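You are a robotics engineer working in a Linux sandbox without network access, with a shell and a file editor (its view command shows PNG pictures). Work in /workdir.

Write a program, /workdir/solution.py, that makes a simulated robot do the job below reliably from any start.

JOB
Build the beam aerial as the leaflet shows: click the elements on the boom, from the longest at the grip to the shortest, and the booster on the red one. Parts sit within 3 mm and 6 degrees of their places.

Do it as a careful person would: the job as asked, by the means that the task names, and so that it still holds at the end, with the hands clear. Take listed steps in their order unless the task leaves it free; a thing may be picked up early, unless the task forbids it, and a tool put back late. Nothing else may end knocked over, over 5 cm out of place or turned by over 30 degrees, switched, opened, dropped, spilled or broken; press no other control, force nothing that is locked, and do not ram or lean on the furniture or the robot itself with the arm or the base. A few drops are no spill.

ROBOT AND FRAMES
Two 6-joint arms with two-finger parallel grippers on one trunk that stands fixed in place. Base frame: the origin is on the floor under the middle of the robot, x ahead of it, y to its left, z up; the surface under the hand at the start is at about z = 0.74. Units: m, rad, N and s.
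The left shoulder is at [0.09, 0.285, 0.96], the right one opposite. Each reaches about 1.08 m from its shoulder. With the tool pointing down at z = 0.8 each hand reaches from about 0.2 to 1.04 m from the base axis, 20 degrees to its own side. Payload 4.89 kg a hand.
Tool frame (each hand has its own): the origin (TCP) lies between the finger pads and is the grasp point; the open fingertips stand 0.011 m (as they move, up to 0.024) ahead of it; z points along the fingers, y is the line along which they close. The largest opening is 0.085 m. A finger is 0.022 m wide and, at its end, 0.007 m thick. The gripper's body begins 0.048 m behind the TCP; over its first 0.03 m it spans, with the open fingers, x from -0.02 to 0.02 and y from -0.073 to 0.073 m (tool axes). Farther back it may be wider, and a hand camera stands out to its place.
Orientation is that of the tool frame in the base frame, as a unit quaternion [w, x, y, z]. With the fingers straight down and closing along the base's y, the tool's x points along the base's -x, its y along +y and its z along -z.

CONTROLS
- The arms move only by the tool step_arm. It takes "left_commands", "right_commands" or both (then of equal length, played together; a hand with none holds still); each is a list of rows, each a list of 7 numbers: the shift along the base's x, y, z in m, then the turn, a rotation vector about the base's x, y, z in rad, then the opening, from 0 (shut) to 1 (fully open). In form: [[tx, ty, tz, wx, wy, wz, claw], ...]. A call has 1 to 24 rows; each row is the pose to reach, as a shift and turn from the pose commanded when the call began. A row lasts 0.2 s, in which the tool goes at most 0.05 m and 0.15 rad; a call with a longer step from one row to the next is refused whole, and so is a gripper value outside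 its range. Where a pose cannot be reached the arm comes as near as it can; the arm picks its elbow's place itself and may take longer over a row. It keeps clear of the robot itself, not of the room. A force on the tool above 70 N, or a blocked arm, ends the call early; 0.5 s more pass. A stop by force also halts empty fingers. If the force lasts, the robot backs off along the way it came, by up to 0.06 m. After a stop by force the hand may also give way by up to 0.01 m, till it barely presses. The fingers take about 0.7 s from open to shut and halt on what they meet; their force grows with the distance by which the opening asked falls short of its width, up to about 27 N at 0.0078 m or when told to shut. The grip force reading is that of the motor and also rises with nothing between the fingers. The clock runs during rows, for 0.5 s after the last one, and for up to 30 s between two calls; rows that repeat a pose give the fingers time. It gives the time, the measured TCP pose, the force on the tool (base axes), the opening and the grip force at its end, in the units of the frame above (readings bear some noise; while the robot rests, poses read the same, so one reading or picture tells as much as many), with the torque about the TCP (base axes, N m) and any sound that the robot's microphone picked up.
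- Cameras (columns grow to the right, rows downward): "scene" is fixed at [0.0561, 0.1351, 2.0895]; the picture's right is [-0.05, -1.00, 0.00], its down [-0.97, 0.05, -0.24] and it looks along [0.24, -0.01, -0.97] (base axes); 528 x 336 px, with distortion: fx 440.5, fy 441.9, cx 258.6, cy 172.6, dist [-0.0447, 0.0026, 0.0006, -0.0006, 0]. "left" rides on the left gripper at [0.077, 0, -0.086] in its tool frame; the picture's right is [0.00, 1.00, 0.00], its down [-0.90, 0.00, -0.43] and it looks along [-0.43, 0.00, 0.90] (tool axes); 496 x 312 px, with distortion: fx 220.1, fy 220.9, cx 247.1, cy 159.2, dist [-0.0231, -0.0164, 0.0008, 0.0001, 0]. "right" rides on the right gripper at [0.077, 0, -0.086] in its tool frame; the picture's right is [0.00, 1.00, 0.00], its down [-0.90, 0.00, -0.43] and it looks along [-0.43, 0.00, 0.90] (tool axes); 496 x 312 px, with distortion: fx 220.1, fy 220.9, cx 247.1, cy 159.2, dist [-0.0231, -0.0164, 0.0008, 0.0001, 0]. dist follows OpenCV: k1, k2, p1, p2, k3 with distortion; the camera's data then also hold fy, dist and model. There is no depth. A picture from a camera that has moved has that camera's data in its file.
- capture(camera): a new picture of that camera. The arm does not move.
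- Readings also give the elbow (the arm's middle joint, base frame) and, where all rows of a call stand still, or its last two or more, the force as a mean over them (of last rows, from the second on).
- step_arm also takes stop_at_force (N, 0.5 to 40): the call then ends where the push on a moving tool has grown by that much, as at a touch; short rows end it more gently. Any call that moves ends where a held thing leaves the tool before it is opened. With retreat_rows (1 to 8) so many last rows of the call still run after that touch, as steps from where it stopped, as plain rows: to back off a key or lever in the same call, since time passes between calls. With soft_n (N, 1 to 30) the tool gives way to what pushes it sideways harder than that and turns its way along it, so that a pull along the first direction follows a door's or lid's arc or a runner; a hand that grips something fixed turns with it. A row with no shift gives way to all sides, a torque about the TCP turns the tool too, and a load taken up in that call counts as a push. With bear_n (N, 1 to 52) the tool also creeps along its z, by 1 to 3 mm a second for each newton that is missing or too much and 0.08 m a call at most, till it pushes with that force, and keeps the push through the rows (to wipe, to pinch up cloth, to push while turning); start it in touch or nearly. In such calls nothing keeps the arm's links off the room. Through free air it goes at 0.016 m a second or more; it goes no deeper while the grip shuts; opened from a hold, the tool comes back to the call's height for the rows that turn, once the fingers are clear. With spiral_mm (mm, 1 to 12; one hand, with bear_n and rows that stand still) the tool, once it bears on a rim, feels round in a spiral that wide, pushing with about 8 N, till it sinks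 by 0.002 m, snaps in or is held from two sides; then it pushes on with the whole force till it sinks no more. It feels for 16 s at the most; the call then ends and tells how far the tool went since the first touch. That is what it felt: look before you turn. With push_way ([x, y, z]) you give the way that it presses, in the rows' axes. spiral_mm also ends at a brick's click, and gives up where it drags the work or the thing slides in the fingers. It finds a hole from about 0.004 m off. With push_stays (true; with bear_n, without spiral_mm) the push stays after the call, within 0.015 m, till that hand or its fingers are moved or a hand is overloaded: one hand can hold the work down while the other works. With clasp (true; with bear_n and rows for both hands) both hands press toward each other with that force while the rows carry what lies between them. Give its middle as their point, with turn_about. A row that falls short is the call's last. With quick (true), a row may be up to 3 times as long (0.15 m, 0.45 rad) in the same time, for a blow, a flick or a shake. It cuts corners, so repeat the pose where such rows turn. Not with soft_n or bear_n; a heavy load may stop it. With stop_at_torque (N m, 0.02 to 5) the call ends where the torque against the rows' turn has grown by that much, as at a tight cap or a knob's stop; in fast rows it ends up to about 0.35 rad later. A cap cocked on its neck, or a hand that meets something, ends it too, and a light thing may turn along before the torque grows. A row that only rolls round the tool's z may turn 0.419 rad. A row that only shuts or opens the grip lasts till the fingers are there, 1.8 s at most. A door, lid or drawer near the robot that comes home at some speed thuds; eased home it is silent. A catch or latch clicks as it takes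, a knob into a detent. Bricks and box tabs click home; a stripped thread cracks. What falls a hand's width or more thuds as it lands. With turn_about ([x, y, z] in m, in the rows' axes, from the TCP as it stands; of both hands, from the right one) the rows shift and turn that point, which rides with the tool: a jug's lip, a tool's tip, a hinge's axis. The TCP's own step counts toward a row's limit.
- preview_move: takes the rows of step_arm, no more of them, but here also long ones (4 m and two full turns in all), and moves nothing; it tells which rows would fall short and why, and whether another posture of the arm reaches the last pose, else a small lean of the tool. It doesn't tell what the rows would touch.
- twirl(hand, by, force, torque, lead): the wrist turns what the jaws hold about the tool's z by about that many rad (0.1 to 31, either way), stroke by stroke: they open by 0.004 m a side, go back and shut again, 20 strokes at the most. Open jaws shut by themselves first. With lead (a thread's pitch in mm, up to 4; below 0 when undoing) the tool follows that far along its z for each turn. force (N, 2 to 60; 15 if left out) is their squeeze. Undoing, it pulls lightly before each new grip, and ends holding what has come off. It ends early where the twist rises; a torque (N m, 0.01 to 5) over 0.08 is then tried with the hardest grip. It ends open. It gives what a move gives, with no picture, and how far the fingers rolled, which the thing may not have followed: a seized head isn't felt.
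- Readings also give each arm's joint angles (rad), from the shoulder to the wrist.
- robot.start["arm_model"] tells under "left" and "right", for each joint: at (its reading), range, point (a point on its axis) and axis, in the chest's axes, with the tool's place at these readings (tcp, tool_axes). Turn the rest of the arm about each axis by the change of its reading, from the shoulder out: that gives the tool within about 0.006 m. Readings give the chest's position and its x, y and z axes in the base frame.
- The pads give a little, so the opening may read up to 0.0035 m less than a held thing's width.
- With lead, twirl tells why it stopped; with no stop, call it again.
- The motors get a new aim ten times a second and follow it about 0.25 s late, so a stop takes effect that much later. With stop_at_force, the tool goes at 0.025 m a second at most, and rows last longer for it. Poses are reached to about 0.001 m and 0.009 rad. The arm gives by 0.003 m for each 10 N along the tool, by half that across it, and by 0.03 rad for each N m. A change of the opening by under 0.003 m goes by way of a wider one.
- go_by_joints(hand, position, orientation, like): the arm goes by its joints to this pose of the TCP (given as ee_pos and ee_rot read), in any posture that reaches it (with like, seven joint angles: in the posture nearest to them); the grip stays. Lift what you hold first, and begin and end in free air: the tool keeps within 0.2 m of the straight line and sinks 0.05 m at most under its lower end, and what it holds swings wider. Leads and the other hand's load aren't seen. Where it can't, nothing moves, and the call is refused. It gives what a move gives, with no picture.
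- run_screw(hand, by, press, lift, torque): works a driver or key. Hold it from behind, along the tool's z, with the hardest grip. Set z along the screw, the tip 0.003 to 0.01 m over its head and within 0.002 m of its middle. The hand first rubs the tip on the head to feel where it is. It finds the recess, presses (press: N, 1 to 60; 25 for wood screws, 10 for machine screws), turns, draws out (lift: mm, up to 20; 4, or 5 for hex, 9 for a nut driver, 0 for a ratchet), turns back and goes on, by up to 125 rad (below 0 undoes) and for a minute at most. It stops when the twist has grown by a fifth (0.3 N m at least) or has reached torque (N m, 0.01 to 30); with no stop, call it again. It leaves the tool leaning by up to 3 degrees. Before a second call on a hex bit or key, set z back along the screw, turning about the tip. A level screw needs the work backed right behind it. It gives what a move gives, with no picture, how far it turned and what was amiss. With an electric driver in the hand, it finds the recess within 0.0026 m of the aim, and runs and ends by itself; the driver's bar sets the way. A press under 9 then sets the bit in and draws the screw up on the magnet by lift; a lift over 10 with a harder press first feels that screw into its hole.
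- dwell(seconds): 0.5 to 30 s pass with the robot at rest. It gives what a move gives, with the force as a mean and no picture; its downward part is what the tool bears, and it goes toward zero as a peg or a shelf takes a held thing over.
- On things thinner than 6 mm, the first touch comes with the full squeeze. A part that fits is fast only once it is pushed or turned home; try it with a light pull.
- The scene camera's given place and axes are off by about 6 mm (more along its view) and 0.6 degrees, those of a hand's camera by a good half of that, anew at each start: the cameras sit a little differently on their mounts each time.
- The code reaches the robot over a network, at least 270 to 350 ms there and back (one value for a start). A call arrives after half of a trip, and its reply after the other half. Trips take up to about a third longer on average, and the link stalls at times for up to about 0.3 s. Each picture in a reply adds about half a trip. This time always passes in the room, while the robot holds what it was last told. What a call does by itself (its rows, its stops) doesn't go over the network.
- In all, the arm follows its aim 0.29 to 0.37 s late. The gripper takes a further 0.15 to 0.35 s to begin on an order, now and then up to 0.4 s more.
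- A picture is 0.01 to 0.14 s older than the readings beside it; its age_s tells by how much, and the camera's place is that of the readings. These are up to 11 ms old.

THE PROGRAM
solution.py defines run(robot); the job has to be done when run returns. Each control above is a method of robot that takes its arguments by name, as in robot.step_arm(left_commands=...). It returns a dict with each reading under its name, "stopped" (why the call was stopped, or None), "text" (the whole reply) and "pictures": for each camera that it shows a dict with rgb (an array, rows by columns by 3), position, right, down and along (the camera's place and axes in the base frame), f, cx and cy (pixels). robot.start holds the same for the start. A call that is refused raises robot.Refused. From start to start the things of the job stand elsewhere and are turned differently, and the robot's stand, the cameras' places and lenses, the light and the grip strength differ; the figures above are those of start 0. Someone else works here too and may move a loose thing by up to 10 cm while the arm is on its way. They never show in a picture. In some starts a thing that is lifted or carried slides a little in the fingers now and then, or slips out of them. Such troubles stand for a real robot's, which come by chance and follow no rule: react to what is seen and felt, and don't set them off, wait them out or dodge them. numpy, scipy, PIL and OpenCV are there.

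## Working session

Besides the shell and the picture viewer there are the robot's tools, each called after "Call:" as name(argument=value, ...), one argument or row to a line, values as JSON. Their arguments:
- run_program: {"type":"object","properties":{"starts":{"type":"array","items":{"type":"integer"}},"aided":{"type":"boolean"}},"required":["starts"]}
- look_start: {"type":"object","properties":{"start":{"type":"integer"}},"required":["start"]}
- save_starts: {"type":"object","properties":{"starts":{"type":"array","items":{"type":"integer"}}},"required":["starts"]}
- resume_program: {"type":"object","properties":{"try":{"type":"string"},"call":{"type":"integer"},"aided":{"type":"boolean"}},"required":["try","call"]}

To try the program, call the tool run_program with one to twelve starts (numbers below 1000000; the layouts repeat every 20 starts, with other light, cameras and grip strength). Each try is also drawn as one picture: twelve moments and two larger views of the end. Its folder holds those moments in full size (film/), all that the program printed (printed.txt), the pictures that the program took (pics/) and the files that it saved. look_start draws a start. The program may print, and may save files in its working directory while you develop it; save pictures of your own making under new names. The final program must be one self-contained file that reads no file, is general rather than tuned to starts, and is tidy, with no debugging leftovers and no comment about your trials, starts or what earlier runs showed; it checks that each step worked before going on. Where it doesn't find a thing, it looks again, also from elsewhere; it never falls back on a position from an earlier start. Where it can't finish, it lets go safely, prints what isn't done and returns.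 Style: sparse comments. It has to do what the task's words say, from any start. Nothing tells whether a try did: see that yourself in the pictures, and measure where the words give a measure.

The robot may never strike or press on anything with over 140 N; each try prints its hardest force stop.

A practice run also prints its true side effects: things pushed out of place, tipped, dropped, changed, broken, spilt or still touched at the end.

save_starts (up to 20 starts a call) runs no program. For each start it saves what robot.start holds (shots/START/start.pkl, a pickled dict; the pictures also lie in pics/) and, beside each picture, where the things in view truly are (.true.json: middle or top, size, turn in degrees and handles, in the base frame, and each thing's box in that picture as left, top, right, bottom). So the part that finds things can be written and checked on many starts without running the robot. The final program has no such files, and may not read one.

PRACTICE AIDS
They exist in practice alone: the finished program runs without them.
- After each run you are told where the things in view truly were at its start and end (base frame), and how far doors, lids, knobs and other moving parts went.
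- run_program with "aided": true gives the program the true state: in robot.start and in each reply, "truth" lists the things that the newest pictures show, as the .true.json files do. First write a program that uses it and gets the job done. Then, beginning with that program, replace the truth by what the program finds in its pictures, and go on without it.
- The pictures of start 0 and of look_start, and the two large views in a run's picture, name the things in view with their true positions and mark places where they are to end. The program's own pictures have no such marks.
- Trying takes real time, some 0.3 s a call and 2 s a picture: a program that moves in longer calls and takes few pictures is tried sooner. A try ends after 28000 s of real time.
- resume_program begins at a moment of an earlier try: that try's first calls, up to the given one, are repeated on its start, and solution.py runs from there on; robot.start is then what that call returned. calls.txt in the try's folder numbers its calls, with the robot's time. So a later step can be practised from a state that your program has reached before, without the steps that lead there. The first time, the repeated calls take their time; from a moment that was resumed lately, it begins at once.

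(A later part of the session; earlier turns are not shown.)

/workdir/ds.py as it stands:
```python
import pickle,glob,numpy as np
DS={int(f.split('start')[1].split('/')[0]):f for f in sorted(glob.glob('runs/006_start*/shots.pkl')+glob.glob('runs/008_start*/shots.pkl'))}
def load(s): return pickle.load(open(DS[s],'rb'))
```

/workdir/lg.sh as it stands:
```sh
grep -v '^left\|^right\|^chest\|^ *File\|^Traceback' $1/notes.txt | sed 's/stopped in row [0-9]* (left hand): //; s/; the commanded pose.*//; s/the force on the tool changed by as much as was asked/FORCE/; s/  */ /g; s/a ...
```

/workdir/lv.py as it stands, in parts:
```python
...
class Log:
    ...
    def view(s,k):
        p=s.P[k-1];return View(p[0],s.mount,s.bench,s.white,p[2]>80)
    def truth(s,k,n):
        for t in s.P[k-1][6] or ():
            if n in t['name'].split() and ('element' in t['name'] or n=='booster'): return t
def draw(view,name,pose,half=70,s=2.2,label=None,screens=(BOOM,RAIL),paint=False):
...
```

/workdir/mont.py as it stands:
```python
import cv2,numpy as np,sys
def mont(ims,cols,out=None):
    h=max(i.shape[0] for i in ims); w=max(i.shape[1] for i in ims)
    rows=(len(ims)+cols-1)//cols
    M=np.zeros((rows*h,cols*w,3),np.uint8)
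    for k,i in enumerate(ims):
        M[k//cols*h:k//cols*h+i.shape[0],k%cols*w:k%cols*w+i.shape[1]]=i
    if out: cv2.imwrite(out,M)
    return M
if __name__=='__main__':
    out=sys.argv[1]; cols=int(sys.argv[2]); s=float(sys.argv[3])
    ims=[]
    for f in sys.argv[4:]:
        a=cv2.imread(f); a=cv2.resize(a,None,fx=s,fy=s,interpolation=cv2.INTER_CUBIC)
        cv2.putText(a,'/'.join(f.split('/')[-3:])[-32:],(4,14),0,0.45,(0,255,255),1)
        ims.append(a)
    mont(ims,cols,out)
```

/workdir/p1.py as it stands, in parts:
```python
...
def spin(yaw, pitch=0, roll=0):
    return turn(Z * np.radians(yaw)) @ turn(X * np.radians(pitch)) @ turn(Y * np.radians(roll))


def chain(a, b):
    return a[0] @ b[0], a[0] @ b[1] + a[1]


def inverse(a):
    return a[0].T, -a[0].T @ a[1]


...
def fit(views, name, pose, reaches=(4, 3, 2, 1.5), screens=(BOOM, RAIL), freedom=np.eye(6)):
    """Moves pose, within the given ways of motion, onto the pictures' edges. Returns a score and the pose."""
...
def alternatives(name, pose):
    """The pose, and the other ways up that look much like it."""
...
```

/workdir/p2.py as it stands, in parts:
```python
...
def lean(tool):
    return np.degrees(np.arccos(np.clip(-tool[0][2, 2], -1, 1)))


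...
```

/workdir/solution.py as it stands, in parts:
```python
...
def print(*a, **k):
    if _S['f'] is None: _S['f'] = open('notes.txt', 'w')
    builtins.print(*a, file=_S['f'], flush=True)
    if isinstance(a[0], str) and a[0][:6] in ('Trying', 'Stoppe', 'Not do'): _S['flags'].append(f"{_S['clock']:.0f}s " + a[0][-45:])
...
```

Call:
run_program(
  starts=[42,59,67,58,63,65,70,74,77,62,79,80],
  aided=true,
)

```text
start 42: the program ran to its end; ended at 779 s after 495 calls; force stops 0; side effects: none; picture: runs/019_start42/film.png
truly, at the start (base frame, m): black element middle [0.43, 0.108, 0.764], turned -90.0 degrees; red element middle [0.43, 0.264, 0.766], turned -90.0 degrees; orange element middle [0.43, 0.004, 0.764], turned -90.0 degrees; yellow element middle [0.434, 0.385, 0.749], turned 67.0 degrees; green element middle [0.43, 0.16, 0.764], turned -90.0 degrees; blue element middle [0.523, 0.021, 0.753], turned -14.0 degrees; white element middle [0.516, 0.22, 0.753], turned 4.0 degrees; signal booster middle [0.339, -0.069, 0.757], turned -146.0 degrees; aerial boom middle [0.59, 0.163, 0.771], turned -90.0 degrees; green plug middle [0.554, -0.25, 0.746], turned -90.0 degrees; leaflet middle [0.844, 0.222, 0.873], turned -88.0 degrees; green plug middle [0.554, -0.302, 0.746], turned -90.0 degrees; green lead middle [0.43, -0.276, 0.743]
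truly, at the end (base frame, m): black element middle [0.589, 0.286, 0.782], turned -90.0 degrees; red element middle [0.59, 0.236, 0.784], turned -90.0 degrees; orange element middle [0.59, 0.184, 0.782], turned -90.0 degrees; yellow element middle [0.59, 0.132, 0.782], turned 90.0 degrees; green element middle [0.59, 0.08, 0.782], turned -90.0 degrees; blue element middle [0.59, 0.028, 0.782], turned 90.0 degrees; white element middle [0.59, -0.024, 0.782], turned 90.0 degrees; signal booster middle [0.59, 0.236, 0.807], turned -90.0 degrees; aerial boom middle [0.59, 0.164, 0.771], turned -90.0 degrees; leaflet middle [0.844, 0.222, 0.873], turned -88.0 degrees; black plug middle [0.552, -0.414, 0.746], turned -90.0 degrees; black plug middle [0.552, -0.362, 0.746], turned -90.0 degrees; black lead middle [0.43, -0.388, 0.743]; green plug middle [0.554, -0.302, 0.746], turned -90.0 degrees; green lead middle [0.43, -0.276, 0.743]; green plug middle [0.554, -0.25, 0.746], turned -90.0 degrees
real 1394 seated 8 clicks 8 | 309s aside yellow 3; 369s seat yellow 7

start 59: the program ran to its end; ended at 972 s after 599 calls; force stops 0; side effects: none; picture: runs/019_start59/film.png
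truly, at the start (base frame, m): black element middle [0.48, 0.108, 0.764], turned -90.0 degrees; red element middle [0.48, 0.264, 0.766], turned -90.0 degrees; orange element middle [0.506, 0.017, 0.759], turned 176.0 degrees; yellow element middle [0.497, 0.375, 0.749], turned 73.0 degrees; green element middle [0.555, 0.16, 0.749], turned 153.0 degrees; blue element middle [0.382, 0.004, 0.753], turned 2.0 degrees; white element middle [0.398, 0.215, 0.753], turned 68.0 degrees; signal booster middle [0.46, -0.096, 0.757], turned -45.0 degrees; aerial boom middle [0.64, 0.163, 0.771], turned -90.0 degrees; leaflet middle [0.82, 0.23, 0.873], turned -96.0 degrees; green plug middle [0.604, -0.25, 0.746], turned -90.0 degrees; green lead middle [0.48, -0.276, 0.743]; green plug middle [0.604, -0.302, 0.746], turned -90.0 degrees
truly, at the end (base frame, m): black element middle [0.639, 0.285, 0.782], turned -90.0 degrees; red element middle [0.64, 0.235, 0.784], turned -90.0 degrees; orange element middle [0.64, 0.183, 0.782], turned -90.0 degrees; yellow element middle [0.64, 0.131, 0.782], turned 90.0 degrees; green element middle [0.64, 0.079, 0.782], turned -90.0 degrees; blue element middle [0.64, 0.027, 0.782], turned -90.0 degrees; white element middle [0.64, -0.025, 0.782], turned 90.0 degrees; signal booster middle [0.64, 0.235, 0.807], turned -90.0 degrees; aerial boom middle [0.64, 0.163, 0.771], turned -90.0 degrees; leaflet middle [0.82, 0.23, 0.873], turned -96.0 degrees; black lead middle [0.48, -0.388, 0.743]; black plug middle [0.602, -0.414, 0.746], turned -90.0 degrees; black plug middle [0.602, -0.362, 0.746], turned -90.0 degrees; green plug middle [0.604, -0.302, 0.746], turned -90.0 degrees; green lead middle [0.48, -0.276, 0.743]; green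 plug middle [0.604, -0.25, 0.746], turned -90.0 degrees
real 1573 seated 8 clicks 8 | 322s aside yellow 3; 330s Trying again: the yellow part has moved.; 360s aside yellow 3; 521s aside green 3; 673s aside blue 5; 877s inspect booster ERR [-0. -0. -0.] 4

start 67: the program ran to its end; ended at 805 s after 510 calls; force stops 0; side effects: none; picture: runs/019_start67/film.png
truly, at the start (base frame, m): black element middle [0.269, 0.027, 0.753], turned 14.0 degrees; red element middle [0.33, 0.214, 0.766], turned -90.0 degrees; orange element middle [0.27, -0.121, 0.753], turned 4.0 degrees; yellow element middle [0.269, 0.286, 0.753], turned 116.0 degrees; green element middle [0.39, 0.104, 0.753], turned -25.0 degrees; blue element middle [0.399, -0.025, 0.753], turned -94.0 degrees; white element middle [0.243, 0.153, 0.753], turned 102.0 degrees; signal booster middle [0.37, -0.161, 0.757], turned -147.0 degrees; leaflet middle [0.725, 0.099, 0.873], turned -104.0 degrees; green plug middle [0.454, -0.3, 0.746], turned -90.0 degrees; green plug middle [0.454, -0.352, 0.746], turned -90.0 degrees; aerial boom middle [0.49, 0.113, 0.771], turned -90.0 degrees; black plug middle [0.452, -0.412, 0.746], turned -90.0 degrees
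truly, at the end (base frame, m): black element middle [0.49, 0.235, 0.782], turned 90.0 degrees; red element middle [0.49, 0.185, 0.784], turned -90.0 degrees; orange element middle [0.49, 0.133, 0.782], turned 90.0 degrees; yellow element middle [0.49, 0.081, 0.782], turned 90.0 degrees; green element middle [0.49, 0.029, 0.782], turned 90.0 degrees; blue element middle [0.49, -0.023, 0.782], turned -90.0 degrees; white element middle [0.49, -0.075, 0.782], turned 90.0 degrees; signal booster middle [0.49, 0.185, 0.807], turned -90.0 degrees; aerial boom middle [0.49, 0.113, 0.771], turned -90.0 degrees; leaflet middle [0.725, 0.099, 0.873], turned -104.0 degrees; black plug middle [0.452, -0.464, 0.746], turned -90.0 degrees; black plug middle [0.452, -0.412, 0.746], turned -90.0 degrees; wiring chart middle [0.779, -0.49, 0.903], turned -90.0 degrees; green plug middle [0.454, -0.352, 0.746], turned -90.0 degrees; green plug middle [0.454, -0.3, 0.746], turned -90.0 degrees; black lead middle [0.33, -0.438, 0.743]
real 1400 seated 8 clicks 8 | 399s aside green 5; 399s aside green 7; 399s aside green 5; 467s seat green 7

start 58: the program ran to its end; ended at 758 s after 493 calls; force stops 0; side effects: none; picture: runs/019_start58/film.png
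truly, at the start (base frame, m): black element middle [0.48, 0.108, 0.764], turned -90.0 degrees; red element middle [0.551, 0.269, 0.752], turned 21.0 degrees; orange element middle [0.559, -0.02, 0.753], turned 108.0 degrees; yellow element middle [0.49, 0.379, 0.753], turned -176.0 degrees; green element middle [0.48, 0.16, 0.764], turned -90.0 degrees; blue element middle [0.546, 0.068, 0.753], turned -96.0 degrees; white element middle [0.421, 0.238, 0.749], turned 70.0 degrees; signal booster middle [0.467, -0.096, 0.755], turned 26.0 degrees; aerial boom middle [0.64, 0.163, 0.771], turned -90.0 degrees; leaflet middle [0.84, 0.227, 0.873], turned -78.0 degrees; green lead middle [0.48, -0.276, 0.743]; green plug middle [0.604, -0.25, 0.746], turned -90.0 degrees
truly, at the end (base frame, m): black element middle [0.64, 0.285, 0.782], turned -90.0 degrees; red element middle [0.64, 0.235, 0.784], turned -90.0 degrees; orange element middle [0.64, 0.183, 0.782], turned 90.0 degrees; yellow element middle [0.64, 0.131, 0.782], turned 90.0 degrees; green element middle [0.64, 0.079, 0.782], turned -90.0 degrees; blue element middle [0.64, 0.027, 0.782], turned -90.0 degrees; white element middle [0.64, -0.025, 0.782], turned 90.0 degrees; signal booster middle [0.64, 0.235, 0.807], turned 91.0 degrees; aerial boom middle [0.64, 0.163, 0.771], turned -90.0 degrees; leaflet middle [0.84, 0.227, 0.873], turned -78.0 degrees; black lead middle [0.48, -0.388, 0.743]; black plug middle [0.602, -0.414, 0.746], turned -90.0 degrees; black plug middle [0.602, -0.362, 0.746], turned -90.0 degrees; green plug middle [0.604, -0.302, 0.746], turned -90.0 degrees; green lead middle [0.48, -0.276, 0.743]; green plug middle [0.604, -0.25, 0.746], turned -90.0 degrees
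real 1388 seated 8 clicks 8 | 152s seat red 7; 257s over seat orange ERR [0. 0. 4.] -1; 539s aside white 3

start 63: the program ran to its end; ended at 971 s after 601 calls; force stops 0; side effects: none; picture: runs/019_start63/film.png
truly, at the start (base frame, m): black element middle [0.48, 0.158, 0.764], turned -90.0 degrees; red element middle [0.48, 0.314, 0.766], turned -90.0 degrees; orange element middle [0.524, 0.02, 0.753], turned 3.0 degrees; yellow element middle [0.569, 0.366, 0.753], turned 5.0 degrees; green element middle [0.48, 0.21, 0.764], turned -90.0 degrees; blue element middle [0.417, 0.111, 0.753], turned 66.0 degrees; white element middle [0.48, 0.262, 0.764], turned -90.0 degrees; signal booster middle [0.413, 0.0, 0.757], turned -78.0 degrees; green plug middle [0.604, -0.2, 0.746], turned -90.0 degrees; aerial boom middle [0.64, 0.213, 0.771], turned -90.0 degrees; green lead middle [0.48, -0.226, 0.743]; green plug middle [0.604, -0.252, 0.746], turned -90.0 degrees; leaflet middle [0.837, 0.23, 0.873], turned -90.0 degrees; black plug middle [0.602, -0.312, 0.746], turned -90.0 degrees
truly, at the end (base frame, m): black element middle [0.64, 0.336, 0.782], turned -90.0 degrees; red element middle [0.64, 0.286, 0.784], turned -90.0 degrees; orange element middle [0.64, 0.234, 0.782], turned 90.0 degrees; yellow element middle [0.64, 0.182, 0.782], turned -90.0 degrees; green element middle [0.64, 0.13, 0.782], turned -90.0 degrees; blue element middle [0.64, 0.078, 0.782], turned 90.0 degrees; white element middle [0.64, 0.026, 0.782], turned -90.0 degrees; signal booster middle [0.64, 0.286, 0.807], turned -90.0 degrees; aerial boom middle [0.64, 0.214, 0.771], turned -90.0 degrees; leaflet middle [0.837, 0.23, 0.873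], turned -90.0 degrees; black lead middle [0.48, -0.338, 0.743]; black plug middle [0.602, -0.364, 0.746], turned -90.0 degrees; black plug middle [0.602, -0.312, 0.746], turned -90.0 degrees; green plug middle [0.604, -0.252, 0.746], turned -90.0 degrees; green lead middle [0.48, -0.226, 0.743]
real 1614 seated 8 clicks 8 | 135s gain: the black part didn't go into its seat.; 135s put away black 0; 850s heard: snap, pop; 908s press booster; 926s press red

start 65: the program ran to its end; ended at 886 s after 555 calls; force stops 0; side effects: none; picture: runs/019_start65/film.png
truly, at the start (base frame, m): black element middle [0.434, 0.122, 0.753], turned -92.0 degrees; red element middle [0.48, 0.264, 0.766], turned -90.0 degrees; orange element middle [0.48, 0.004, 0.764], turned -90.0 degrees; yellow element middle [0.54, 0.312, 0.753], turned -78.0 degrees; green element middle [0.48, 0.16, 0.764], turned -90.0 degrees; blue element middle [0.54, 0.039, 0.749], turned 112.0 degrees; white element middle [0.48, 0.212, 0.764], turned -90.0 degrees; signal booster middle [0.457, -0.111, 0.754], turned 95.0 degrees; leaflet middle [0.774, 0.274, 0.873], turned -88.0 degrees; aerial boom middle [0.64, 0.163, 0.771], turned -90.0 degrees; green plug middle [0.604, -0.25, 0.746], turned -90.0 degrees; green lead middle [0.48, -0.276, 0.743]; green plug middle [0.604, -0.302, 0.746], turned -90.0 degrees
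truly, at the end (base frame, m): black element middle [0.64, 0.285, 0.782], turned -90.0 degrees; red element middle [0.64, 0.235, 0.784], turned -90.0 degrees; orange element middle [0.64, 0.183, 0.782], turned -90.0 degrees; yellow element middle [0.64, 0.131, 0.782], turned -90.0 degrees; green element middle [0.64, 0.079, 0.782], turned -90.0 degrees; blue element middle [0.64, 0.027, 0.782], turned -91.0 degrees; white element middle [0.64, -0.025, 0.782], turned -90.0 degrees; signal booster middle [0.64, 0.235, 0.807], turned -90.0 degrees; leaflet middle [0.778, 0.274, 0.873], turned -88.0 degrees; aerial boom middle [0.64, 0.163, 0.771], turned -90.0 degrees; black lead middle [0.48, -0.388, 0.743]; black plug middle [0.602, -0.414, 0.746], turned -90.0 degrees; black plug middle [0.602, -0.362, 0.746], turned -90.0 degrees; green plug middle [0.604, -0.302, 0.746], turned -90.0 degrees; green lead middle [0.48, -0.276, 0.743]; green plug middle [0.604, -0.25, 0.746], turned -90.0 degrees
real 1521 seated 8 clicks 8 | 133s gain: the black part didn't go into its seat.; 133s put away black 0; 708s inspect booster ERR [ 2. -4. -4.] -82; 748s gripped booster ERR [ 1. -5. -5.] -82; 756s over seat booster ERR [-0. -5. -4.] -83; 796s inspect booster ERR [-0. -0. -0.] 4; 819s gripped booster ERR [-0. -1. -1.] 4; 828s over seat booster ERR [ 0. -2.  1.] -4

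start 70: the program ran to its end; ended at 897 s after 569 calls; force stops 0; side effects: none; picture: runs/019_start70/film.png
truly, at the start (base frame, m): black element middle [0.461, 0.049, 0.753], turned -3.0 degrees; red element middle [0.38, 0.214, 0.766], turned -90.0 degrees; orange element middle [0.461, -0.086, 0.753], turned 84.0 degrees; yellow element middle [0.468, 0.317, 0.753], turned -151.0 degrees; green element middle [0.38, 0.11, 0.764], turned -90.0 degrees; blue element middle [0.329, 0.026, 0.753], turned -91.0 degrees; white element middle [0.38, 0.162, 0.764], turned -90.0 degrees; signal booster middle [0.356, -0.174, 0.757], turned 81.0 degrees; leaflet middle [0.789, 0.078, 0.873], turned -94.0 degrees; green plug middle [0.504, -0.3, 0.746], turned -90.0 degrees; green plug middle [0.504, -0.352, 0.746], turned -90.0 degrees; aerial boom middle [0.54, 0.113, 0.771], turned -90.0 degrees; black plug middle [0.502, -0.412, 0.746], turned -90.0 degrees; green lead middle [0.38, -0.326, 0.743]; wiring chart middle [0.829, -0.49, 0.903], turned -90.0 degrees; black plug middle [0.502, -0.464, 0.746], turned -90.0 degrees
truly, at the end (base frame, m): black element middle [0.54, 0.235, 0.782], turned 90.0 degrees; red element middle [0.54, 0.185, 0.784], turned -90.0 degrees; orange element middle [0.54, 0.133, 0.782], turned 90.0 degrees; yellow element middle [0.54, 0.081, 0.782], turned -89.0 degrees; green element middle [0.54, 0.029, 0.782], turned -90.0 degrees; blue element middle [0.54, -0.023, 0.782], turned -90.0 degrees; white element middle [0.54, -0.075, 0.782], turned -90.0 degrees; signal booster middle [0.54, 0.185, 0.807], turned 90.0 degrees; aerial boom middle [0.54, 0.113, 0.771], turned -90.0 degrees; leaflet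 middle [0.789, 0.078, 0.873], turned -94.0 degrees; black plug middle [0.502, -0.464, 0.746], turned -90.0 degrees; black plug middle [0.502, -0.412, 0.746], turned -90.0 degrees; green plug middle [0.504, -0.352, 0.746], turned -90.0 degrees; black lead middle [0.38, -0.438, 0.743]; green plug middle [0.504, -0.3, 0.746], turned -90.0 degrees; green lead middle [0.38, -0.326, 0.743]
real 1549 seated 8 clicks 8 | 326s aside yellow 5; 346s Trying again: the yellow part has moved.; 377s aside yellow 7; 377s aside yellow 8; 377s aside yellow 6; 460s aside yellow 3

start 74: the program ran to its end; ended at 823 s after 512 calls; force stops 0; side effects: none; picture: runs/019_start74/film.png
truly, at the start (base frame, m): black element middle [0.461, 0.025, 0.753], turned -178.0 degrees; red element middle [0.38, 0.214, 0.766], turned -90.0 degrees; orange element middle [0.38, -0.046, 0.764], turned -90.0 degrees; yellow element middle [0.303, 0.257, 0.753], turned -80.0 degrees; green element middle [0.38, 0.11, 0.764], turned -90.0 degrees; blue element middle [0.38, 0.006, 0.764], turned -90.0 degrees; white element middle [0.38, 0.162, 0.764], turned -90.0 degrees; signal booster middle [0.394, -0.159, 0.754], turned 96.0 degrees; green plug middle [0.504, -0.3, 0.746], turned -90.0 degrees; leaflet middle [0.736, 0.11, 0.873], turned -110.0 degrees; aerial boom middle [0.54, 0.113, 0.771], turned -90.0 degrees; green plug middle [0.504, -0.352, 0.746], turned -90.0 degrees; green lead middle [0.38, -0.326, 0.743]; black plug middle [0.502, -0.412, 0.746], turned -90.0 degrees
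truly, at the end (base frame, m): black element middle [0.54, 0.235, 0.782], turned -90.0 degrees; red element middle [0.54, 0.185, 0.784], turned -90.0 degrees; orange element middle [0.54, 0.133, 0.782], turned -90.0 degrees; yellow element middle [0.54, 0.081, 0.782], turned -90.0 degrees; green element middle [0.54, 0.029, 0.782], turned -90.0 degrees; blue element middle [0.54, -0.023, 0.782], turned -90.0 degrees; white element middle [0.54, -0.075, 0.782], turned -90.0 degrees; signal booster middle [0.54, 0.185, 0.807], turned 90.0 degrees; aerial boom middle [0.54, 0.113, 0.771], turned -90.0 degrees; leaflet middle [0.736, 0.11, 0.873], turned -110.0 degrees; black plug middle [0.502, -0.464, 0.746], turned -90.0 degrees; black plug middle [0.502, -0.412, 0.746], turned -90.0 degrees; green plug middle [0.504, -0.352, 0.746], turned -90.0 degrees; black lead middle [0.38, -0.438, 0.743]; green plug middle [0.504, -0.3, 0.746], turned -90.0 degrees; green lead middle [0.38, -0.326, 0.743]
real 1487 seated 8 clicks 8 | 709s heard: snap, pop; 763s press booster; 780s press red

start 77: the program ran to its end; ended at 806 s after 488 calls; force stops 0; side effects: none; picture: runs/019_start77/film.png
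truly, at the start (base frame, m): black element middle [0.459, 0.043, 0.753], turned -4.0 degrees; red element middle [0.332, 0.251, 0.755], turned 5.0 degrees; orange element middle [0.298, -0.071, 0.753], turned 44.0 degrees; yellow element middle [0.327, 0.301, 0.753], turned -98.0 degrees; green element middle [0.38, 0.11, 0.764], turned -90.0 degrees; blue element middle [0.38, 0.006, 0.764], turned -90.0 degrees; white element middle [0.38, 0.162, 0.764], turned -90.0 degrees; signal booster middle [0.448, -0.142, 0.757], turned 40.0 degrees; leaflet middle [0.766, -0.006, 0.873], turned -88.0 degrees; aerial boom middle [0.54, 0.113, 0.771], turned -90.0 degrees; green plug middle [0.504, -0.3, 0.746], turned -90.0 degrees; green plug middle [0.504, -0.352, 0.746], turned -90.0 degrees
truly, at the end (base frame, m): black element middle [0.54, 0.236, 0.782], turned 90.0 degrees; red element middle [0.54, 0.186, 0.784], turned 90.0 degrees; orange element middle [0.54, 0.134, 0.782], turned 90.0 degrees; yellow element middle [0.54, 0.082, 0.782], turned -90.0 degrees; green element middle [0.54, 0.03, 0.782], turned -90.0 degrees; blue element middle [0.54, -0.022, 0.782], turned -90.0 degrees; white element middle [0.54, -0.074, 0.782], turned -90.0 degrees; signal booster middle [0.54, 0.186, 0.807], turned 90.0 degrees; aerial boom middle [0.54, 0.114, 0.771], turned -90.0 degrees; black plug middle [0.502, -0.464, 0.746], turned -90.0 degrees; black plug middle [0.502, -0.412, 0.746], turned -90.0 degrees; green plug middle [0.504, -0.352, 0.746], turned -90.0 degrees; leaflet middle [0.766, -0.006, 0.873], turned -88.0 degrees; black lead middle [0.38, -0.438, 0.743]; green plug middle [0.504, -0.3, 0.746], turned -90.0 degrees; green lead middle [0.38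, -0.326, 0.743]
real 1386 seated 8 clicks 8 | 178s aside red 3; 431s over seat yellow ERR [-0. -0.  4.] -1; 507s over seat green ERR [-0. -0.  3.] -2

start 62: the program ran to its end; ended at 913 s after 569 calls; force stops 0; side effects: none; picture: runs/019_start62/film.png
truly, at the start (base frame, m): black element middle [0.43, 0.108, 0.764], turned -90.0 degrees; red element middle [0.43, 0.264, 0.766], turned -90.0 degrees; orange element middle [0.43, 0.004, 0.764], turned -90.0 degrees; yellow element middle [0.435, 0.385, 0.749], turned 67.0 degrees; green element middle [0.43, 0.16, 0.764], turned -90.0 degrees; blue element middle [0.523, 0.021, 0.753], turned -14.0 degrees; white element middle [0.516, 0.22, 0.753], turned 4.0 degrees; signal booster middle [0.339, -0.069, 0.757], turned -146.0 degrees; green plug middle [0.554, -0.25, 0.746], turned -90.0 degrees; green plug middle [0.554, -0.302, 0.746], turned -90.0 degrees; aerial boom middle [0.59, 0.163, 0.771], turned -90.0 degrees; black plug middle [0.552, -0.362, 0.746], turned -90.0 degrees; green lead middle [0.43, -0.276, 0.743]; black plug middle [0.552, -0.414, 0.746], turned -90.0 degrees; wiring chart middle [0.879, -0.44, 0.903], turned -90.0 degrees; black lead middle [0.43, -0.388, 0.743]
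truly, at the end (base frame, m): black element middle [0.59, 0.285, 0.782], turned -90.0 degrees; red element middle [0.59, 0.235, 0.784], turned -90.0 degrees; orange element middle [0.59, 0.183, 0.782], turned -90.0 degrees; yellow element middle [0.59, 0.131, 0.782], turned 90.0 degrees; green element middle [0.59, 0.079, 0.782], turned -90.0 degrees; blue element middle [0.59, 0.027, 0.782], turned 90.0 degrees; white element middle [0.59, -0.025, 0.782], turned 90.0 degrees; signal booster middle [0.59, 0.235, 0.807], turned -90.0 degrees; aerial boom middle [0.59, 0.163, 0.771], turned -90.0 degrees; leaflet middle [0.844, 0.222, 0.873], turned -88.0 degrees; black plug middle [0.552, -0.414, 0.746], turned -90.0 degrees; black plug middle [0.552, -0.362, 0.746], turned -90.0 degrees; black lead middle [0.43, -0.388, 0.743]; green plug middle [0.554, -0.302, 0.746], turned -90.0 degrees; green lead middle [0.43, -0.276, 0.743]; green plug middle [0.554, -0.25, 0.746], turned -90.0 degrees
real 1555 seated 8 clicks 8 | 308s aside yellow 3; 405s over seat yellow ERR [ 0. -3.  4.] -2; 413s ain: the yellow part didn't go into its seat.; 413s put away yellow 5; 430s left hand out of reach, approached as far as the a; 445s inspect yellow ERR [-0.  0. -1.] 5; 461s aside yellow 3; 554s over seat yellow ERR [-0. -2.  3.] -1

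start 79: the program ran to its end; ended at 872 s after 555 calls; force stops 0; side effects: none; picture: runs/019_start79/film.png
truly, at the start (base frame, m): black element middle [0.48, 0.108, 0.764], turned -90.0 degrees; red element middle [0.48, 0.264, 0.766], turned -90.0 degrees; orange element middle [0.506, 0.017, 0.759], turned 176.0 degrees; yellow element middle [0.497, 0.375, 0.749], turned 73.0 degrees; green element middle [0.555, 0.16, 0.749], turned 153.0 degrees; blue element middle [0.382, 0.004, 0.753], turned 2.0 degrees; white element middle [0.398, 0.215, 0.753], turned 68.0 degrees; signal booster middle [0.46, -0.096, 0.757], turned -45.0 degrees; aerial boom middle [0.64, 0.163, 0.771], turned -90.0 degrees; green plug middle [0.604, -0.25, 0.746], turned -90.0 degrees; green lead middle [0.48, -0.276, 0.743]; green plug middle [0.604, -0.302, 0.746], turned -90.0 degrees; leaflet middle [0.82, 0.23, 0.873], turned -96.0 degrees; black plug middle [0.602, -0.362, 0.746], turned -90.0 degrees
truly, at the end (base frame, m): black element middle [0.64, 0.285, 0.782], turned -90.0 degrees; red element middle [0.64, 0.235, 0.784], turned -90.0 degrees; orange element middle [0.64, 0.183, 0.782], turned -90.0 degrees; yellow element middle [0.64, 0.131, 0.782], turned 90.0 degrees; green element middle [0.64, 0.079, 0.782], turned -90.0 degrees; blue element middle [0.64, 0.027, 0.782], turned -90.0 degrees; white element middle [0.64, -0.025, 0.782], turned 90.0 degrees; signal booster middle [0.64, 0.235, 0.807], turned -90.0 degrees; aerial boom middle [0.64, 0.163, 0.771], turned -90.0 degrees; leaflet middle [0.82, 0.23, 0.873], turned -96.0 degrees; black lead middle [0.48, -0.388, 0.743]; black plug middle [0.602, -0.414, 0.746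], turned -90.0 degrees; black plug middle [0.602, -0.362, 0.746], turned -90.0 degrees; green plug middle [0.604, -0.302, 0.746], turned -90.0 degrees; green lead middle [0.48, -0.276, 0.743]; green plug middle [0.604, -0.25, 0.746], turned -90.0 degrees
real 1526 seated 8 clicks 8 | 309s aside yellow 3; 438s aside green 3; 566s aside blue 5; 779s inspect booster ERR [-0. -0. -1.] 4

start 80: the program ran to its end; ended at 1018 s after 673 calls; force stops 0; side effects: none; picture: runs/019_start80/film.png
truly, at the start (base frame, m): black element middle [0.38, 0.058, 0.764], turned -90.0 degrees; red element middle [0.33, 0.249, 0.755], turned -180.0 degrees; orange element middle [0.314, -0.062, 0.753], turned -53.0 degrees; yellow element middle [0.404, 0.325, 0.753], turned 134.0 degrees; green element middle [0.321, 0.077, 0.753], turned -115.0 degrees; blue element middle [0.332, 0.039, 0.754], turned -35.0 degrees; white element middle [0.471, 0.194, 0.753], turned 162.0 degrees; signal booster middle [0.443, -0.138, 0.757], turned 58.0 degrees; leaflet middle [0.705, 0.237, 0.873], turned -82.0 degrees; aerial boom middle [0.54, 0.113, 0.771], turned -90.0 degrees; green plug middle [0.504, -0.3, 0.746], turned -90.0 degrees; green plug middle [0.504, -0.352, 0.746], turned -90.0 degrees
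truly, at the end (base frame, m): black element middle [0.54, 0.235, 0.782], turned -90.0 degrees; red element middle [0.54, 0.185, 0.784], turned 90.0 degrees; orange element middle [0.54, 0.133, 0.782], turned -90.0 degrees; yellow element middle [0.54, 0.081, 0.782], turned 90.0 degrees; green element middle [0.54, 0.029, 0.782], turned 90.0 degrees; blue element middle [0.54, -0.023, 0.782], turned 90.0 degrees; white element middle [0.54, -0.075, 0.782], turned 90.0 degrees; signal booster middle [0.54, 0.185, 0.807], turned 90.0 degrees; leaflet middle [0.705, 0.237, 0.873], turned -82.0 degrees; aerial boom middle [0.54, 0.113, 0.771], turned -90.0 degrees; black plug middle [0.502, -0.464, 0.746], turned -90.0 degrees; black plug middle [0.502, -0.412, 0.746], turned -90.0 degrees; green plug middle [0.504, -0.352, 0.746], turned -90.0 degrees; black lead middle [0.38, -0.438, 0.743]; green plug middle [0.504, -0.3, 0.746], turned -90.0 degrees; green lead middle [0.38, -0.326, 0.743]
real 1709 seated 8 clicks 8 | 164s aside red 4; 227s seat red 6; 283s  again: the red part didn't go into its seat.; 283s put away red 1; 532s aside green 9; 532s aside green 8; 532s aside green 8; 532s aside green 8; 532s aside green 7; 711s aside blue 3; 736s gripped blue ERR [-0. -0. -1.] 4
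```

```bash
cd /workdir; for s in 63 65; do echo == $s; sh lg.sh runs/019_start$s | grep -v search | awk '/seat black/{c++} c>=1' | head -19; done; echo == 65b; sh lg.sh runs/019_start65 | grep 'booster' ; echo == 63b;  sh lg.sh runs/019_start63 | awk '/inspect booster/{c++} c>=1' | head -14
```

```text
== 63
[84s p14] seat black cost 0.6 w 17.8 12.0 lean 2 0 to [ 0. 122. 38.] [90 0 0] out [ 0. 0. 40.]
[92s p15] hover 0.56
[111s p16] gripped 18.4 17.8 [-160. -54. 22.] [90 0 -2] ERR [ 0.3 0.1 -1.1] 2
[119s p17] over seat [ 2. 121. 68.] [90 0 0] ERR [ 0.7 -0.2 -0.2] -2
[133s p17] touched 8.98 0 [-0.3 -1. 3.6]
Trying again: the black part didn't go into its seat.
[135s p17] put away black cost 0.2 w 17.8 12.0 lean False 0 to [-85. 20. 11.] [0 0 0] out False
[167s p20] inspect black 114 [0.51 0.57 0.63] [-85. 20. 10.] [ 0 0 -1] ERR [ 0.4 0.9 -0.3] 1
[167s p20] seat black cost 0.2 w 17.8 12.0 lean 1 0 to [ 0. 122. 38.] [90 0 0] out [ 0. 0. 40.]
[176s p21] hover 0.52
[191s p22] gripped 17.8 17.8 [-85. 20. 11.] [ 0 0 -1] ERR [-0.4 -0.1 -1.2] 0
[200s p23] over seat [ 1. 124. 66.] [90 0 0] ERR [ 0.4 -0.1 -0.5] 0
[233s p23] touched 0.8 0 [ 0.2 -0.6 3.9]
 . step_arm ['heard: snap'] None
[234s p23] pressed -0.1 1 [ 0.6 -1.3 2.9]
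[253s p26] on seat black 112 [ -0. 123. 38.] [90 0 -1] ERR [ 0.3 0.9 -1.2] 1
[264s p29] inspect red 129 [0.6 0.61 0.62] [-160. 101. 22.] [90 0 0] ERR [0.2 0.3 0.2] 0
[264s p29] seat red cost 0.0 w 24.0 12.0 lean 0 0 to [ 0. 72. 38.] [90 0 0] out [ 0. 0. 40.]
[271s p30] hover 0.63
== 65
[80s p14] seat black cost 0.1 w 17.8 12.0 lean 13 0 to [ 0. 122. 38.] [90 0 0] out [ 0. 0. 40.]
[87s p15] hover 0.67
[106s p16] gripped 18.1 17.8 [-206. -42. 11.] [ 88 -13 1] ERR [-0.8 0.1 0. ] 0
[114s p17] over seat [ 0. 123. 64.] [90 0 0] ERR [-0.6 -0.3 -0.2] -1
[130s p17] touched 4.77 0 [-1.8 -0.6 3.1]
Trying again: the black part didn't go into its seat.
[133s p17] put away black cost 0.2 w 17.8 12.0 lean False 0 to [-85. 60. 11.] [0 0 0] out False
[163s p20] inspect black 93 [0.5 0.45 0.55] [-85. 60. 10.] [ 0 0 -1] ERR [-0.3 0. 0. ] 1
[163s p20] seat black cost 0.2 w 17.8 12.0 lean 1 0 to [ 0. 122. 38.] [90 0 0] out [ 0. 0. 40.]
[172s p21] hover 0.42
[190s p22] gripped 18.1 17.8 [-86. 60. 10.] [ 0 0 -1] ERR [ 0.1 0. -1. ] -1
[198s p23] over seat [ -1. 123. 69.] [90 0 0] ERR [ 0.6 -0.2 -0.2] -1
[216s p23] touched 3.16 0 [-1.8 0.2 3.3]
 . step_arm ['heard: snap'] None
[225s p23] pressed 0.06 1 [-3.4 0.5 3.2]
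[243s p26] on seat black 119 [ -0. 122. 39.] [90 -1 -1] ERR [-0.3 -0.2 -0.9] 0
[254s p29] inspect red 124 [0.61 0.6 0.56] [-160. 101. 21.] [90 0 1] ERR [ 0.2 -0.1 -0.2] 1
[254s p29] seat red cost 0.4 w 24.0 12.0 lean 1 0 to [ 0. 72. 38.] [90 0 0] out [ 0. 0. 40.]
[260s p30] hover 0.61
== 65b
[40s p11] search booster 70 [-184. -268. 13.] [-79 0 91] ERR [ 0.4 -1.4 -1.3] 1
[708s p83] inspect booster 45 [0.24 0.32 0.4 ] [-180. -276. 3.] [-76 2 7] ERR [ 2.4 -3.8 -3.8] -82
[708s p83] seat booster cost 0.6 w 37.6 12.0 lean 8 0 to [ 0. 72. 58.] [-90 0 0] out [ 0. 0. 40.]
[796s p89] inspect booster 66 [0.44 0.39 0.47] [ 2. 85. 73.] [-90 0 94] ERR [-0.2 -0.2 -0.2] 4
[796s p89] seat booster cost 3.7 w 37.6 12.0 lean 49 45 to [ 0. 72. 58.] [-90 0 0] out [ 0. 0. 40.]
[858s p95] on seat booster 84 [-0. 73. 59.] [-90 0 0] ERR [-0.2 0.1 -0.5] 1
[882s p103] review booster 63 [-0. 72. 59.] [-91 0 -2] ERR [ 0.1 0. -0.6] 2
== 63b
[787s p83] inspect booster 78 [0.39 0.44 0.47] [-227. -212. 9.] [103 -2 -2] ERR [ 0.6 0.5 -0.6] 3
[787s p83] seat booster cost 0.6 w 27.6 12.0 lean 3 0 to [ 0. 72. 58.] [90 0 0] out [ 0. 0. 40.]
[795s p84] hover 0.43
[814s p85] gripped 27.9 27.6 [-227. -213. 9.] [102 -2 -2] ERR [ 0.6 0.2 -0.7] 1
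[823s p86] over seat [-5. 73. 88.] [90 0 0] ERR [ 0.4 0.4 -0.4] -2
 . step_arm ['heard: snap, pop'] None
[853s p86] touched 0.48 0 [-1. -2. 5.4]
[862s p86] pressed 0.38 0 [ 0.3 -1.7 10.7]
[880s p89] on seat booster 89 [ 1. 73. 60.] [91 -2 -1] ERR [-0.1 0.4 0. ] 2
[908s p89] press booster 0.3 0
 . step_arm ['heard: snap'] None
[926s p89] press red 0.61 1
[941s p92] on seat booster 95 [ 0. 73. 60.] [90 -1 -1] ERR [ 0.8 -0.2 -0.1] 1
[966s p100] review black 105 [ 0. 123. 39.] [-90 0 -1] ERR [ 0.6 -0. -1.1] 1
```

```bash
cd /workdir && echo == 62; sh lg.sh runs/019_start62 | awk '/inspect yellow/{c++} c>=1' | head -24; echo == 80;  sh lg.sh runs/019_start80 | awk '/seat red/{c++} c>=1' | head -16; echo == 74; sh lg.sh runs/019_start74 | awk '/inspect booster/{c++} c>=1' | head -14; grep -h touched runs/019_*/notes.txt | awk '{print $4, $5}' | sort -n | awk '{printf "%s/%s ", $1, $2}'
```

```text
== 62
[308s p41] inspect yellow 104 [0.58 0.57 0.48] [-156. 220. 8.] [58 0 90] ERR [-0.3 0.1 -1.1] 0
[308s p41] aside yellow cost 3.3 w 25.8 12.0 lean 15 15 to [-85. 140. 9.] [-30 0 90] out [ 0. 0. 40.]
[318s p42] hover 0.63
[336s p43] gripped 25.8 25.8 [-155. 220. 8.] [58 0 89] ERR [ 0.5 0.6 -1. ] -1
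[369s p46] inspect yellow 111 [0.54 0.6 0.59] [-85. 141. 8.] [-30 0 89] ERR [ 0.5 0.7 -1.2] -1
[369s p46] seat yellow cost 5.8 w 25.8 12.0 lean 29 60 to [ 0. -32. 38.] [90 0 0] out [ 0. 0. 40.]
[375s p47] hover 0.45
[390s p48] gripped 26.1 25.8 [-85. 141. 8.] [-30 0 89] ERR [-0.5 -0.5 -1.1] -1
[405s p49] over seat [ 0. -32. 69.] [90 0 0] ERR [ 0. -2.6 3.9] -2
[411s p49] touched 15.44 0 [0.1 0.1 6.1]
Trying again: the yellow part didn't go into its seat.
[413s p49] put away yellow cost 5.5 w 25.8 12.0 lean False 60 to [-85. -60. 11.] [0 0 0] out False
 . step_arm ["left hand out of reach, approached as far as the arm can: row 2 (row 2: the arm would meet the robot's body; short by 0.008 m and 0.0 rad)"] None
[445s p52] inspect yellow 82 [0.47 0.46 0.46] [-51. -59. 8.] [172 0 -95] ERR [-0.4 0.4 -0.9] 5
[461s p55] inspect yellow 79 [0.46 0.5 0.47] [-51. -59. 8.] [172 0 -93] ERR [-0.4 0.4 -1.4] 3
[461s p55] aside yellow cost 3.2 w 25.8 12.0 lean 19 23 to [-85. 140. 9.] [150 0 -90] out [ 0. 0. 40.]
[470s p56] hover 0.46
[485s p57] gripped 26.2 25.8 [-51. -59. 8.] [172 0 -93] ERR [-0.5 -0.3 -1.3] 3
[516s p60] inspect yellow 107 [0.5 0.6 0.58] [-84. 142. 8.] [150 0 -89] ERR [ 0.6 -0.1 -0.9] -1
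[516s p60] seat yellow cost 5.8 w 25.8 12.0 lean 29 60 to [ 0. -32. 38.] [-90 0 0] out [ 0. 0. 40.]
[521s p61] hover 0.45
[540s p62] gripped 26.1 25.8 [-84. 142. 8.] [151 0 -89] ERR [ 0.3 -0.4 -0.9] -1
[554s p63] over seat [ -1. -31. 69.] [-90 0 0] ERR [-0.2 -2.4 2.7] -1
 . step_arm ['heard: snap'] FORCE
== 80
[227s p28] seat red cost 6.4 w 28.0 12.0 lean 30 60 to [ 0. 72. 38.] [90 0 0] out [ 0. 0. 40.]
[232s p29] hover 0.49
[251s p30] gripped 27.8 28.0 [-83. 177. 11.] [-30 0 90] ERR [ 0.7 -0.5 -1.6] 0
[265s p31] over seat [-0. 71. 68.] [90 0 0] ERR [-0.1 1.7 0.5] 0
[281s p31] touched 10.06 0 [0.5 4.5 5.3]
Trying again: the red part didn't go into its seat.
[283s p31] put away red cost 1.2 w 28.0 12.0 lean False 30 to [-85. -20. 12.] [30 0 90] out False
[314s p34] inspect red 154 [0.67 0.65 0.63] [-87. -21. 12.] [30 0 91] ERR [ 0.6 -0.3 -0.5] 1
[314s p34] seat red cost 5.0 w 28.0 12.0 lean 46 45 to [ 0. 72. 38.] [-90 0 0] out [ 0. 0. 40.]
[320s p35] hover 0.64
[333s p36] gripped 27.9 28.0 [-87. -21. 12.] [30 0 91] ERR [ 0.5 -0.1 -0.4] 1
[343s p37] over seat [ 2. 71. 68.] [-90 0 0] ERR [ 0.3 -0.2 0.8] -1
 . step_arm ['heard: snap'] FORCE
[352s p37] touched 1.47 1 [-1.2 0. 0.9]
[368s p40] on seat red 125 [ 0. 72. 39.] [-90 0 -1] ERR [ 0.8 -0.3 -1. ] 1
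[380s p43] inspect orange 130 [0.67 0.71 0.62] [-226. -174. 11.] [128 -1 1] ERR [ 0.2 -0.2 0.4] 1
== 74
[630s p77] inspect booster 56 [0.42 0.34 0.43] [-147. -265. 13.] [-84 0 92] ERR [ 0.4 -0.9 -1.6] 2
[630s p77] seat booster cost 5.1 w 37.6 12.0 lean 39 52 to [ 0. 72. 58.] [90 0 0] out [ 0. 0. 40.]
[649s p78] hover 0.39
[668s p79] gripped 38.1 37.6 [-146. -265. 13.] [-84 0 92] ERR [ 0.8 -1.8 -1.6] 2
[681s p80] over seat [-0. 72. 89.] [90 0 0] ERR [-0. 1.3 1. ] -2
 . step_arm ['heard: snap, pop'] None
[713s p80] touched 2.5 0 [-0.3 2.7 5.2]
[718s p80] pressed 2.5 0 [-0.5 3.6 12.3]
[737s p83] on seat booster 104 [ 1. 72. 60.] [90 -1 -1] ERR [-0.3 0.2 0.1] 1
[763s p83] press booster 0.47 0
 . step_arm ['heard: snap'] None
[780s p83] press red 0.48 1
[794s p86] on seat booster 93 [ 1. 72. 60.] [90 -1 -1] ERR [ 0.5 -0.5 -0.1] 2
[819s p94] review black 95 [ 0. 122. 39.] [-90 0 -1] ERR [ 0.4 -0.5 -1.3] 1
-0.75/1 -0.7/1 -0.48/1 -0.38/1 -0.34/1 -0.31/1 -0.25/1 -0.24/1 -0.23/1 -0.19/1 -0.15/1 -0.15/1 -0.11/1 -0.11/1 -0.09/1 -0.04/1 -0.02/1 0.0/1 0.01/1 0.01/1 0.02/1 0.05/1 0.06/1 0.06/1 0.09/1 0.1/1 0.1/1 0.11/1 0.12/1 0.13/1 0.13/1 0.14/1 0.16/1 0.19/1 0.19/1 0.2/1 0.22/1 0.25/1 0.25/1 0.26/1 0.27/1 0.3/1 0.3/1 0.31/1 0.32/1 0.33/1 0.34/1 0.36/1 0.4/1 0.41/1 0.42/1 0.42/1 0.43/1 0.47/1 0.48/0 0.49/1 0.5/1 0.56/1 0.57/1 0.58/1 0.59/1 0.63/1 0.64/1 0.66/1 0.71/1 0.75/1 0.8/0 0.81/0 0.83/1 0.85/1 0.9/1 0.98/1 1.0/1 1.04/1 1.04/1 1.11/1 1.11/1 1.15/1 1.24/0 1.27/1 1.47/1 1.61/1 1.74/1 1.81/1 1.95/1 2.23/0 2.49/1 2.5/0 2.56/1 2.8/1 3.07/1 3.16/0 3.8/0 3.88/1 3.89/1 4.35/1 4.51/1 4.77/0 8.98/0 10.06/0 15.44/0 
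```

```bash
cd /workdir && cat lv.py; cat t2.py | head -30; grep -h heard runs/01[5-9]_*/notes.txt | grep -o "heard[^']*" | sort | uniq -c; python3 - <<'E'
import pickle,numpy as np
from solution import *
pics,m,b,w=pickle.load(open('runs/019_start65/log.pkl','rb'))
last=None
for k,p in enumerate(pics):
    for t in p[6] or ():
        if t['name']=='leaflet':
            if t['centre']!=last: __import__('builtins').print(k,t)
            last=t['centre']
E
```

```text
import os;os.environ['OMP_NUM_THREADS']=os.environ['OPENBLAS_NUM_THREADS']='1'
from solution import *
import solution,pickle
from builtins import print
from mont import mont
np.set_printoptions(suppress=True,linewidth=200,precision=2)
class Log:
    def __init__(s,run):
        s.P,s.mount,s.bench,s.white=pickle.load(open(f'runs/{run}/log.pkl','rb'))
    def view(s,k):
        p=s.P[k-1];return View(p[0],s.mount,s.bench,s.white,p[2]>80)
    def truth(s,k,n):
        for t in s.P[k-1][6] or ():
            if n in t['name'].split() and ('element' in t['name'] or n=='booster'): return t
def draw(view,name,pose,half=70,s=2.2,label=None,screens=(BOOM,RAIL),paint=False):
    uv=view.project(centre(name,pose));M=np.array([[-s,0,s*half+s*uv[0]],[0,-s,s*half+s*uv[1]]])
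    src=np.ascontiguousarray(view.picture['rgb'][:,:,::-1]) if not paint else cv2.cvtColor((view.paint(name)[...,3]*255).astype(np.uint8),cv2.COLOR_GRAY2BGR)
    im=cv2.warpAffine(src,M,(int(2*half*s),)*2,flags=cv2.INTER_CUBIC)
    at,out,inner=visible_edges(view,name,pose,screens)[:3]
    for q,i in zip(view.project(at)@M[:,:2].T+M[:,2],inner): cv2.circle(im,tuple(int(c) for c in np.clip(q*16,-1e6,1e6)),12,(255,0,255) if i else (255,255,0),-1,cv2.LINE_AA,4)
    if label: cv2.putText(im,label,(2,12),0,0.4,(255,255,255))
    return im
from lv import *
import glob,sys
from ds import load,DS
C2=pickle.load(open('cal2.pkl','rb'));LB=pickle.load(open('lab.pkl','rb'))
def survey(s):
    if isinstance(s,int):
        S,T=load(s);m,b,w=C2[s];return [View(x[1],m,b,w) for x in S[1:9]],{n:centre(n,chain(inverse(b),LB[s][n])) for n in ORDER}
    L=Log(s);T={}
    for n in ORDER:
        t=[L.truth(k,n) for k in range(2,12) if L.truth(k,n)][-1];T[n]=(np.array(t['centre'])*1000-L.bench[1])@L.bench[0]
    return [L.view(k) for k in range(2,12)],T
def job(s):
    V,T=survey(s);o=[]
    for n in ('black','booster'):
        taken=[T[k] for k in ORDER[:ORDER.index(n)]];R=[]
        for spot in likely_spots(V,n,7):
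            ch=best_views(V,spot,4)
            if len(ch)<2 or any(norm((spot-t)[:2])<12 for t in taken): continue
            starts=[p for _,p in rough_poses(ch[:3],n,spot)];r=[]
            for k in ((6,0,1),(2,.08,60),(2.5,.05,100)):
                solution.KK[:]=k;_,p=best_fit(ch,n,starts);sc,p=best_fit(ch,n,alternatives(n,p));r.append((sc,norm((centre(n,p)-T[n])[:2])))
            R.append(r)
        R=np.array(R);o.append(n[:3]+' '+' '.join(f"{np.max(R[:,i,0]*(R[:,i,1]<8)):3.0f}/{np.max(R[:,i,0]*(R[:,i,1]>20)):2.0f}" for i in range(3)))
    print(str(s)[-7:].ljust(8),' | '.join(o),flush=True)
if __name__=='__main__':
    from multiprocessing import Pool
    Pool(2).map(job,sorted(DS)+[r[5:] for r in sorted(glob.glob('runs/015*'))],1)
    180 heard: snap
      2 heard: snap, pop
1 {'name': 'leaflet', 'centre': [0.774, 0.274, 0.873], 'size': [0.42, 0.193, 0.265], 'yaw': -88.0, 'tilt': 0, 'foot_top_z': [0.74, 1.005]}
17 {'name': 'leaflet', 'centre': [0.775, 0.274, 0.873], 'size': [0.42, 0.193, 0.265], 'yaw': -88.0, 'tilt': 0, 'foot_top_z': [0.74, 1.005]}
23 {'name': 'leaflet', 'centre': [0.777, 0.274, 0.873], 'size': [0.42, 0.193, 0.265], 'yaw': -88.0, 'tilt': 0, 'foot_top_z': [0.74, 1.005]}
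32 {'name': 'leaflet', 'centre': [0.778, 0.274, 0.873], 'size': [0.42, 0.193, 0.265], 'yaw': -88.0, 'tilt': 0, 'foot_top_z': [0.74, 1.005]}
```

```bash
cd /workdir && python3 - <<'E'
from lv import *
L=Log('019_start65')
for k in range(1,40):
    t=[t for t in L.P[k-1][6] or () if t['name']=='leaflet']
    P=chain(inverse(L.bench),L.P[k-1][1])
    print(k,t and t[0]['centre'][0],P[1].round(),P[0][:,0].round(1),round(lean(P)),end=' | ' if k%2 else '\n')
ims=[draw(L.view(k),'booster',(spin(-76,2,7),np.array([-180,-276,3.])),half=60,s=2.6) for k in (81,82,83)]
ims+=[draw(L.view(k),'booster',(spin(-79,0,91),np.array([-184,-268,13.])),half=60,s=2.6) for k in (81,82,83)]
cv2.imwrite('v/b65.png',np.vstack([np.hstack(ims[:3]),np.hstack(ims[3:])]))
V=[L.view(k) for k in (81,82,83)]
print(L.truth(83,'booster'),L.truth(5,'booster'))
g=(spin(-79,0,91),np.array([-184,-268,13.]))
for a in alternatives('booster',g):
    s,p=fit(V,'booster',a,(5,3,2)); s2,p2=fit(V,'booster',p,(3,2,1.5)); print(round(s),round(s2),p2[1].round(),Rotation.from_matrix(p2[0]).as_euler('ZXY',degrees=True).round())
E
```

```text
1 [] [-167.   -2.  410.] [-1.  -0.   0.2] 9 | 2 0.774 [-128.  153.  191.] [-1.  -0.   0.2] 12
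3 0.774 [-195.  142.  188.] [-1.   0.   0.2] 12 | 4 0.774 [-126.  -19.  191.] [-1.  -0.   0.2] 12
5 0.774 [-194. -156.  189.] [-1.  -0.   0.2] 12 | 6 0.774 [-125. -189.  190.] [-1.  -0.   0.2] 12
7 0.774 [-125. -117.  121.] [-0.3 -1.   0. ] 0 | 8 0.774 [  5. -67. 130.] [-1. -0. -0.] 25
9 0.774 [-43.   2. 120.] [-0.9 -0.  -0.3] 20 | 10 0.774 [  3.  53. 130.] [-1.  0.  0.] 25
11 0.774 [-105.  102.  120.] [-0.3  1.   0. ] 0 | 12 0.774 [-205.  -45.   84.] [-0.5  0.8 -0.3] 15
13 0.774 [-205.  -40.   82.] [-1.  -0.  -0.3] 15 | 14 0.774 [-206.  -38.   83.] [-0.5 -0.8 -0.3] 15
15 0.774 [-222.  -39.   76.] [-1.   0.  -0.2] 13 | 16 0.774 [-213.  -41.   38.] [-1.   0.  -0.2] 13
17 0.774 [  0. 123.  92.] [-1. -0.  0.] 0 | 18 0.775 [-82.  57.  84.] [-0.5  0.8 -0.3] 15
19 0.775 [-82.  60.  84.] [-1.  -0.  -0.3] 15 | 20 0.775 [-83.  63.  84.] [-0.5 -0.8 -0.3] 15
21 0.775 [-86.  59.  78.] [-0.  1.  0.] 1 | 22 0.775 [-86.  60.  38.] [-0.  1.  0.] 1
23 0.775 [ -1. 123.  96.] [-1. -0. -0.] 0 | 24 0.777 [  4. 122. 111.] [-1.  -0.  -0.3] 15
25 0.777 [  0. 125. 111.] [-0.5 -0.8 -0.3] 15 | 26 0.777 [  3. 120. 112.] [-0.5  0.8 -0.3] 15
27 0.777 [-158.   99.   95.] [-0.8  0.5 -0.3] 15 | 28 0.777 [-156.  102.   98.] [-0.8 -0.5 -0.3] 15
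29 0.777 [-160.  105.   96.] [-0.  -1.  -0.3] 15 | 30 0.777 [-160.  103.   88.] [-1. -0. -0.] 1
31 0.777 [-160.  102.   48.] [-1.  0. -0.] 1 | 32 0.777 [-2. 73. 93.] [-1.  0.  0.] 0
33 0.778 [  4.  73. 114.] [-1.   0.  -0.3] 15 | 34 0.778 [  1.  69. 113.] [-0.5  0.8 -0.3] 15
35 0.778 [  2.  75. 113.] [-0.5 -0.8 -0.3] 15 | 36 0.778 [-158. -158.   95.] [-1.   0.  -0.3] 15
37 0.778 [-157. -162.   94.] [-0.5  0.8 -0.3] 15 | 38 0.778 [-163. -162.   95.] [ 0.5  0.8 -0.3] 15
39 0.778 [-159. -158.   89.] [-1. -0.  0.] 0 | {'name': 'signal booster', 'centre': [0.457, -0.111, 0.754], 'size': [0.028, 0.038, 0.033], 'yaw': 95.0, 'tilt': 90, 'foot_top_z': [0.74, 0.768]} {'name': 'signal booster', 'centre': [0.457, -0.111, 0.754], 'size': [0.028, 0.038, 0.033], 'yaw': 95.0, 'tilt': 90, 'foot_top_z': [0.74, 0.768]}
44 44 [-183. -267.   14.] [-79.  -1.  92.]
20 22 [-180. -280.   25.] [ -79.   -1. -174.]
39 39 [-179. -290.   13.] [-79.  -1. -89.]
36 44 [-181. -276.    3.] [-76.   2.   7.]
39 39 [-179. -290.   13.] [101.   1.  89.]
```

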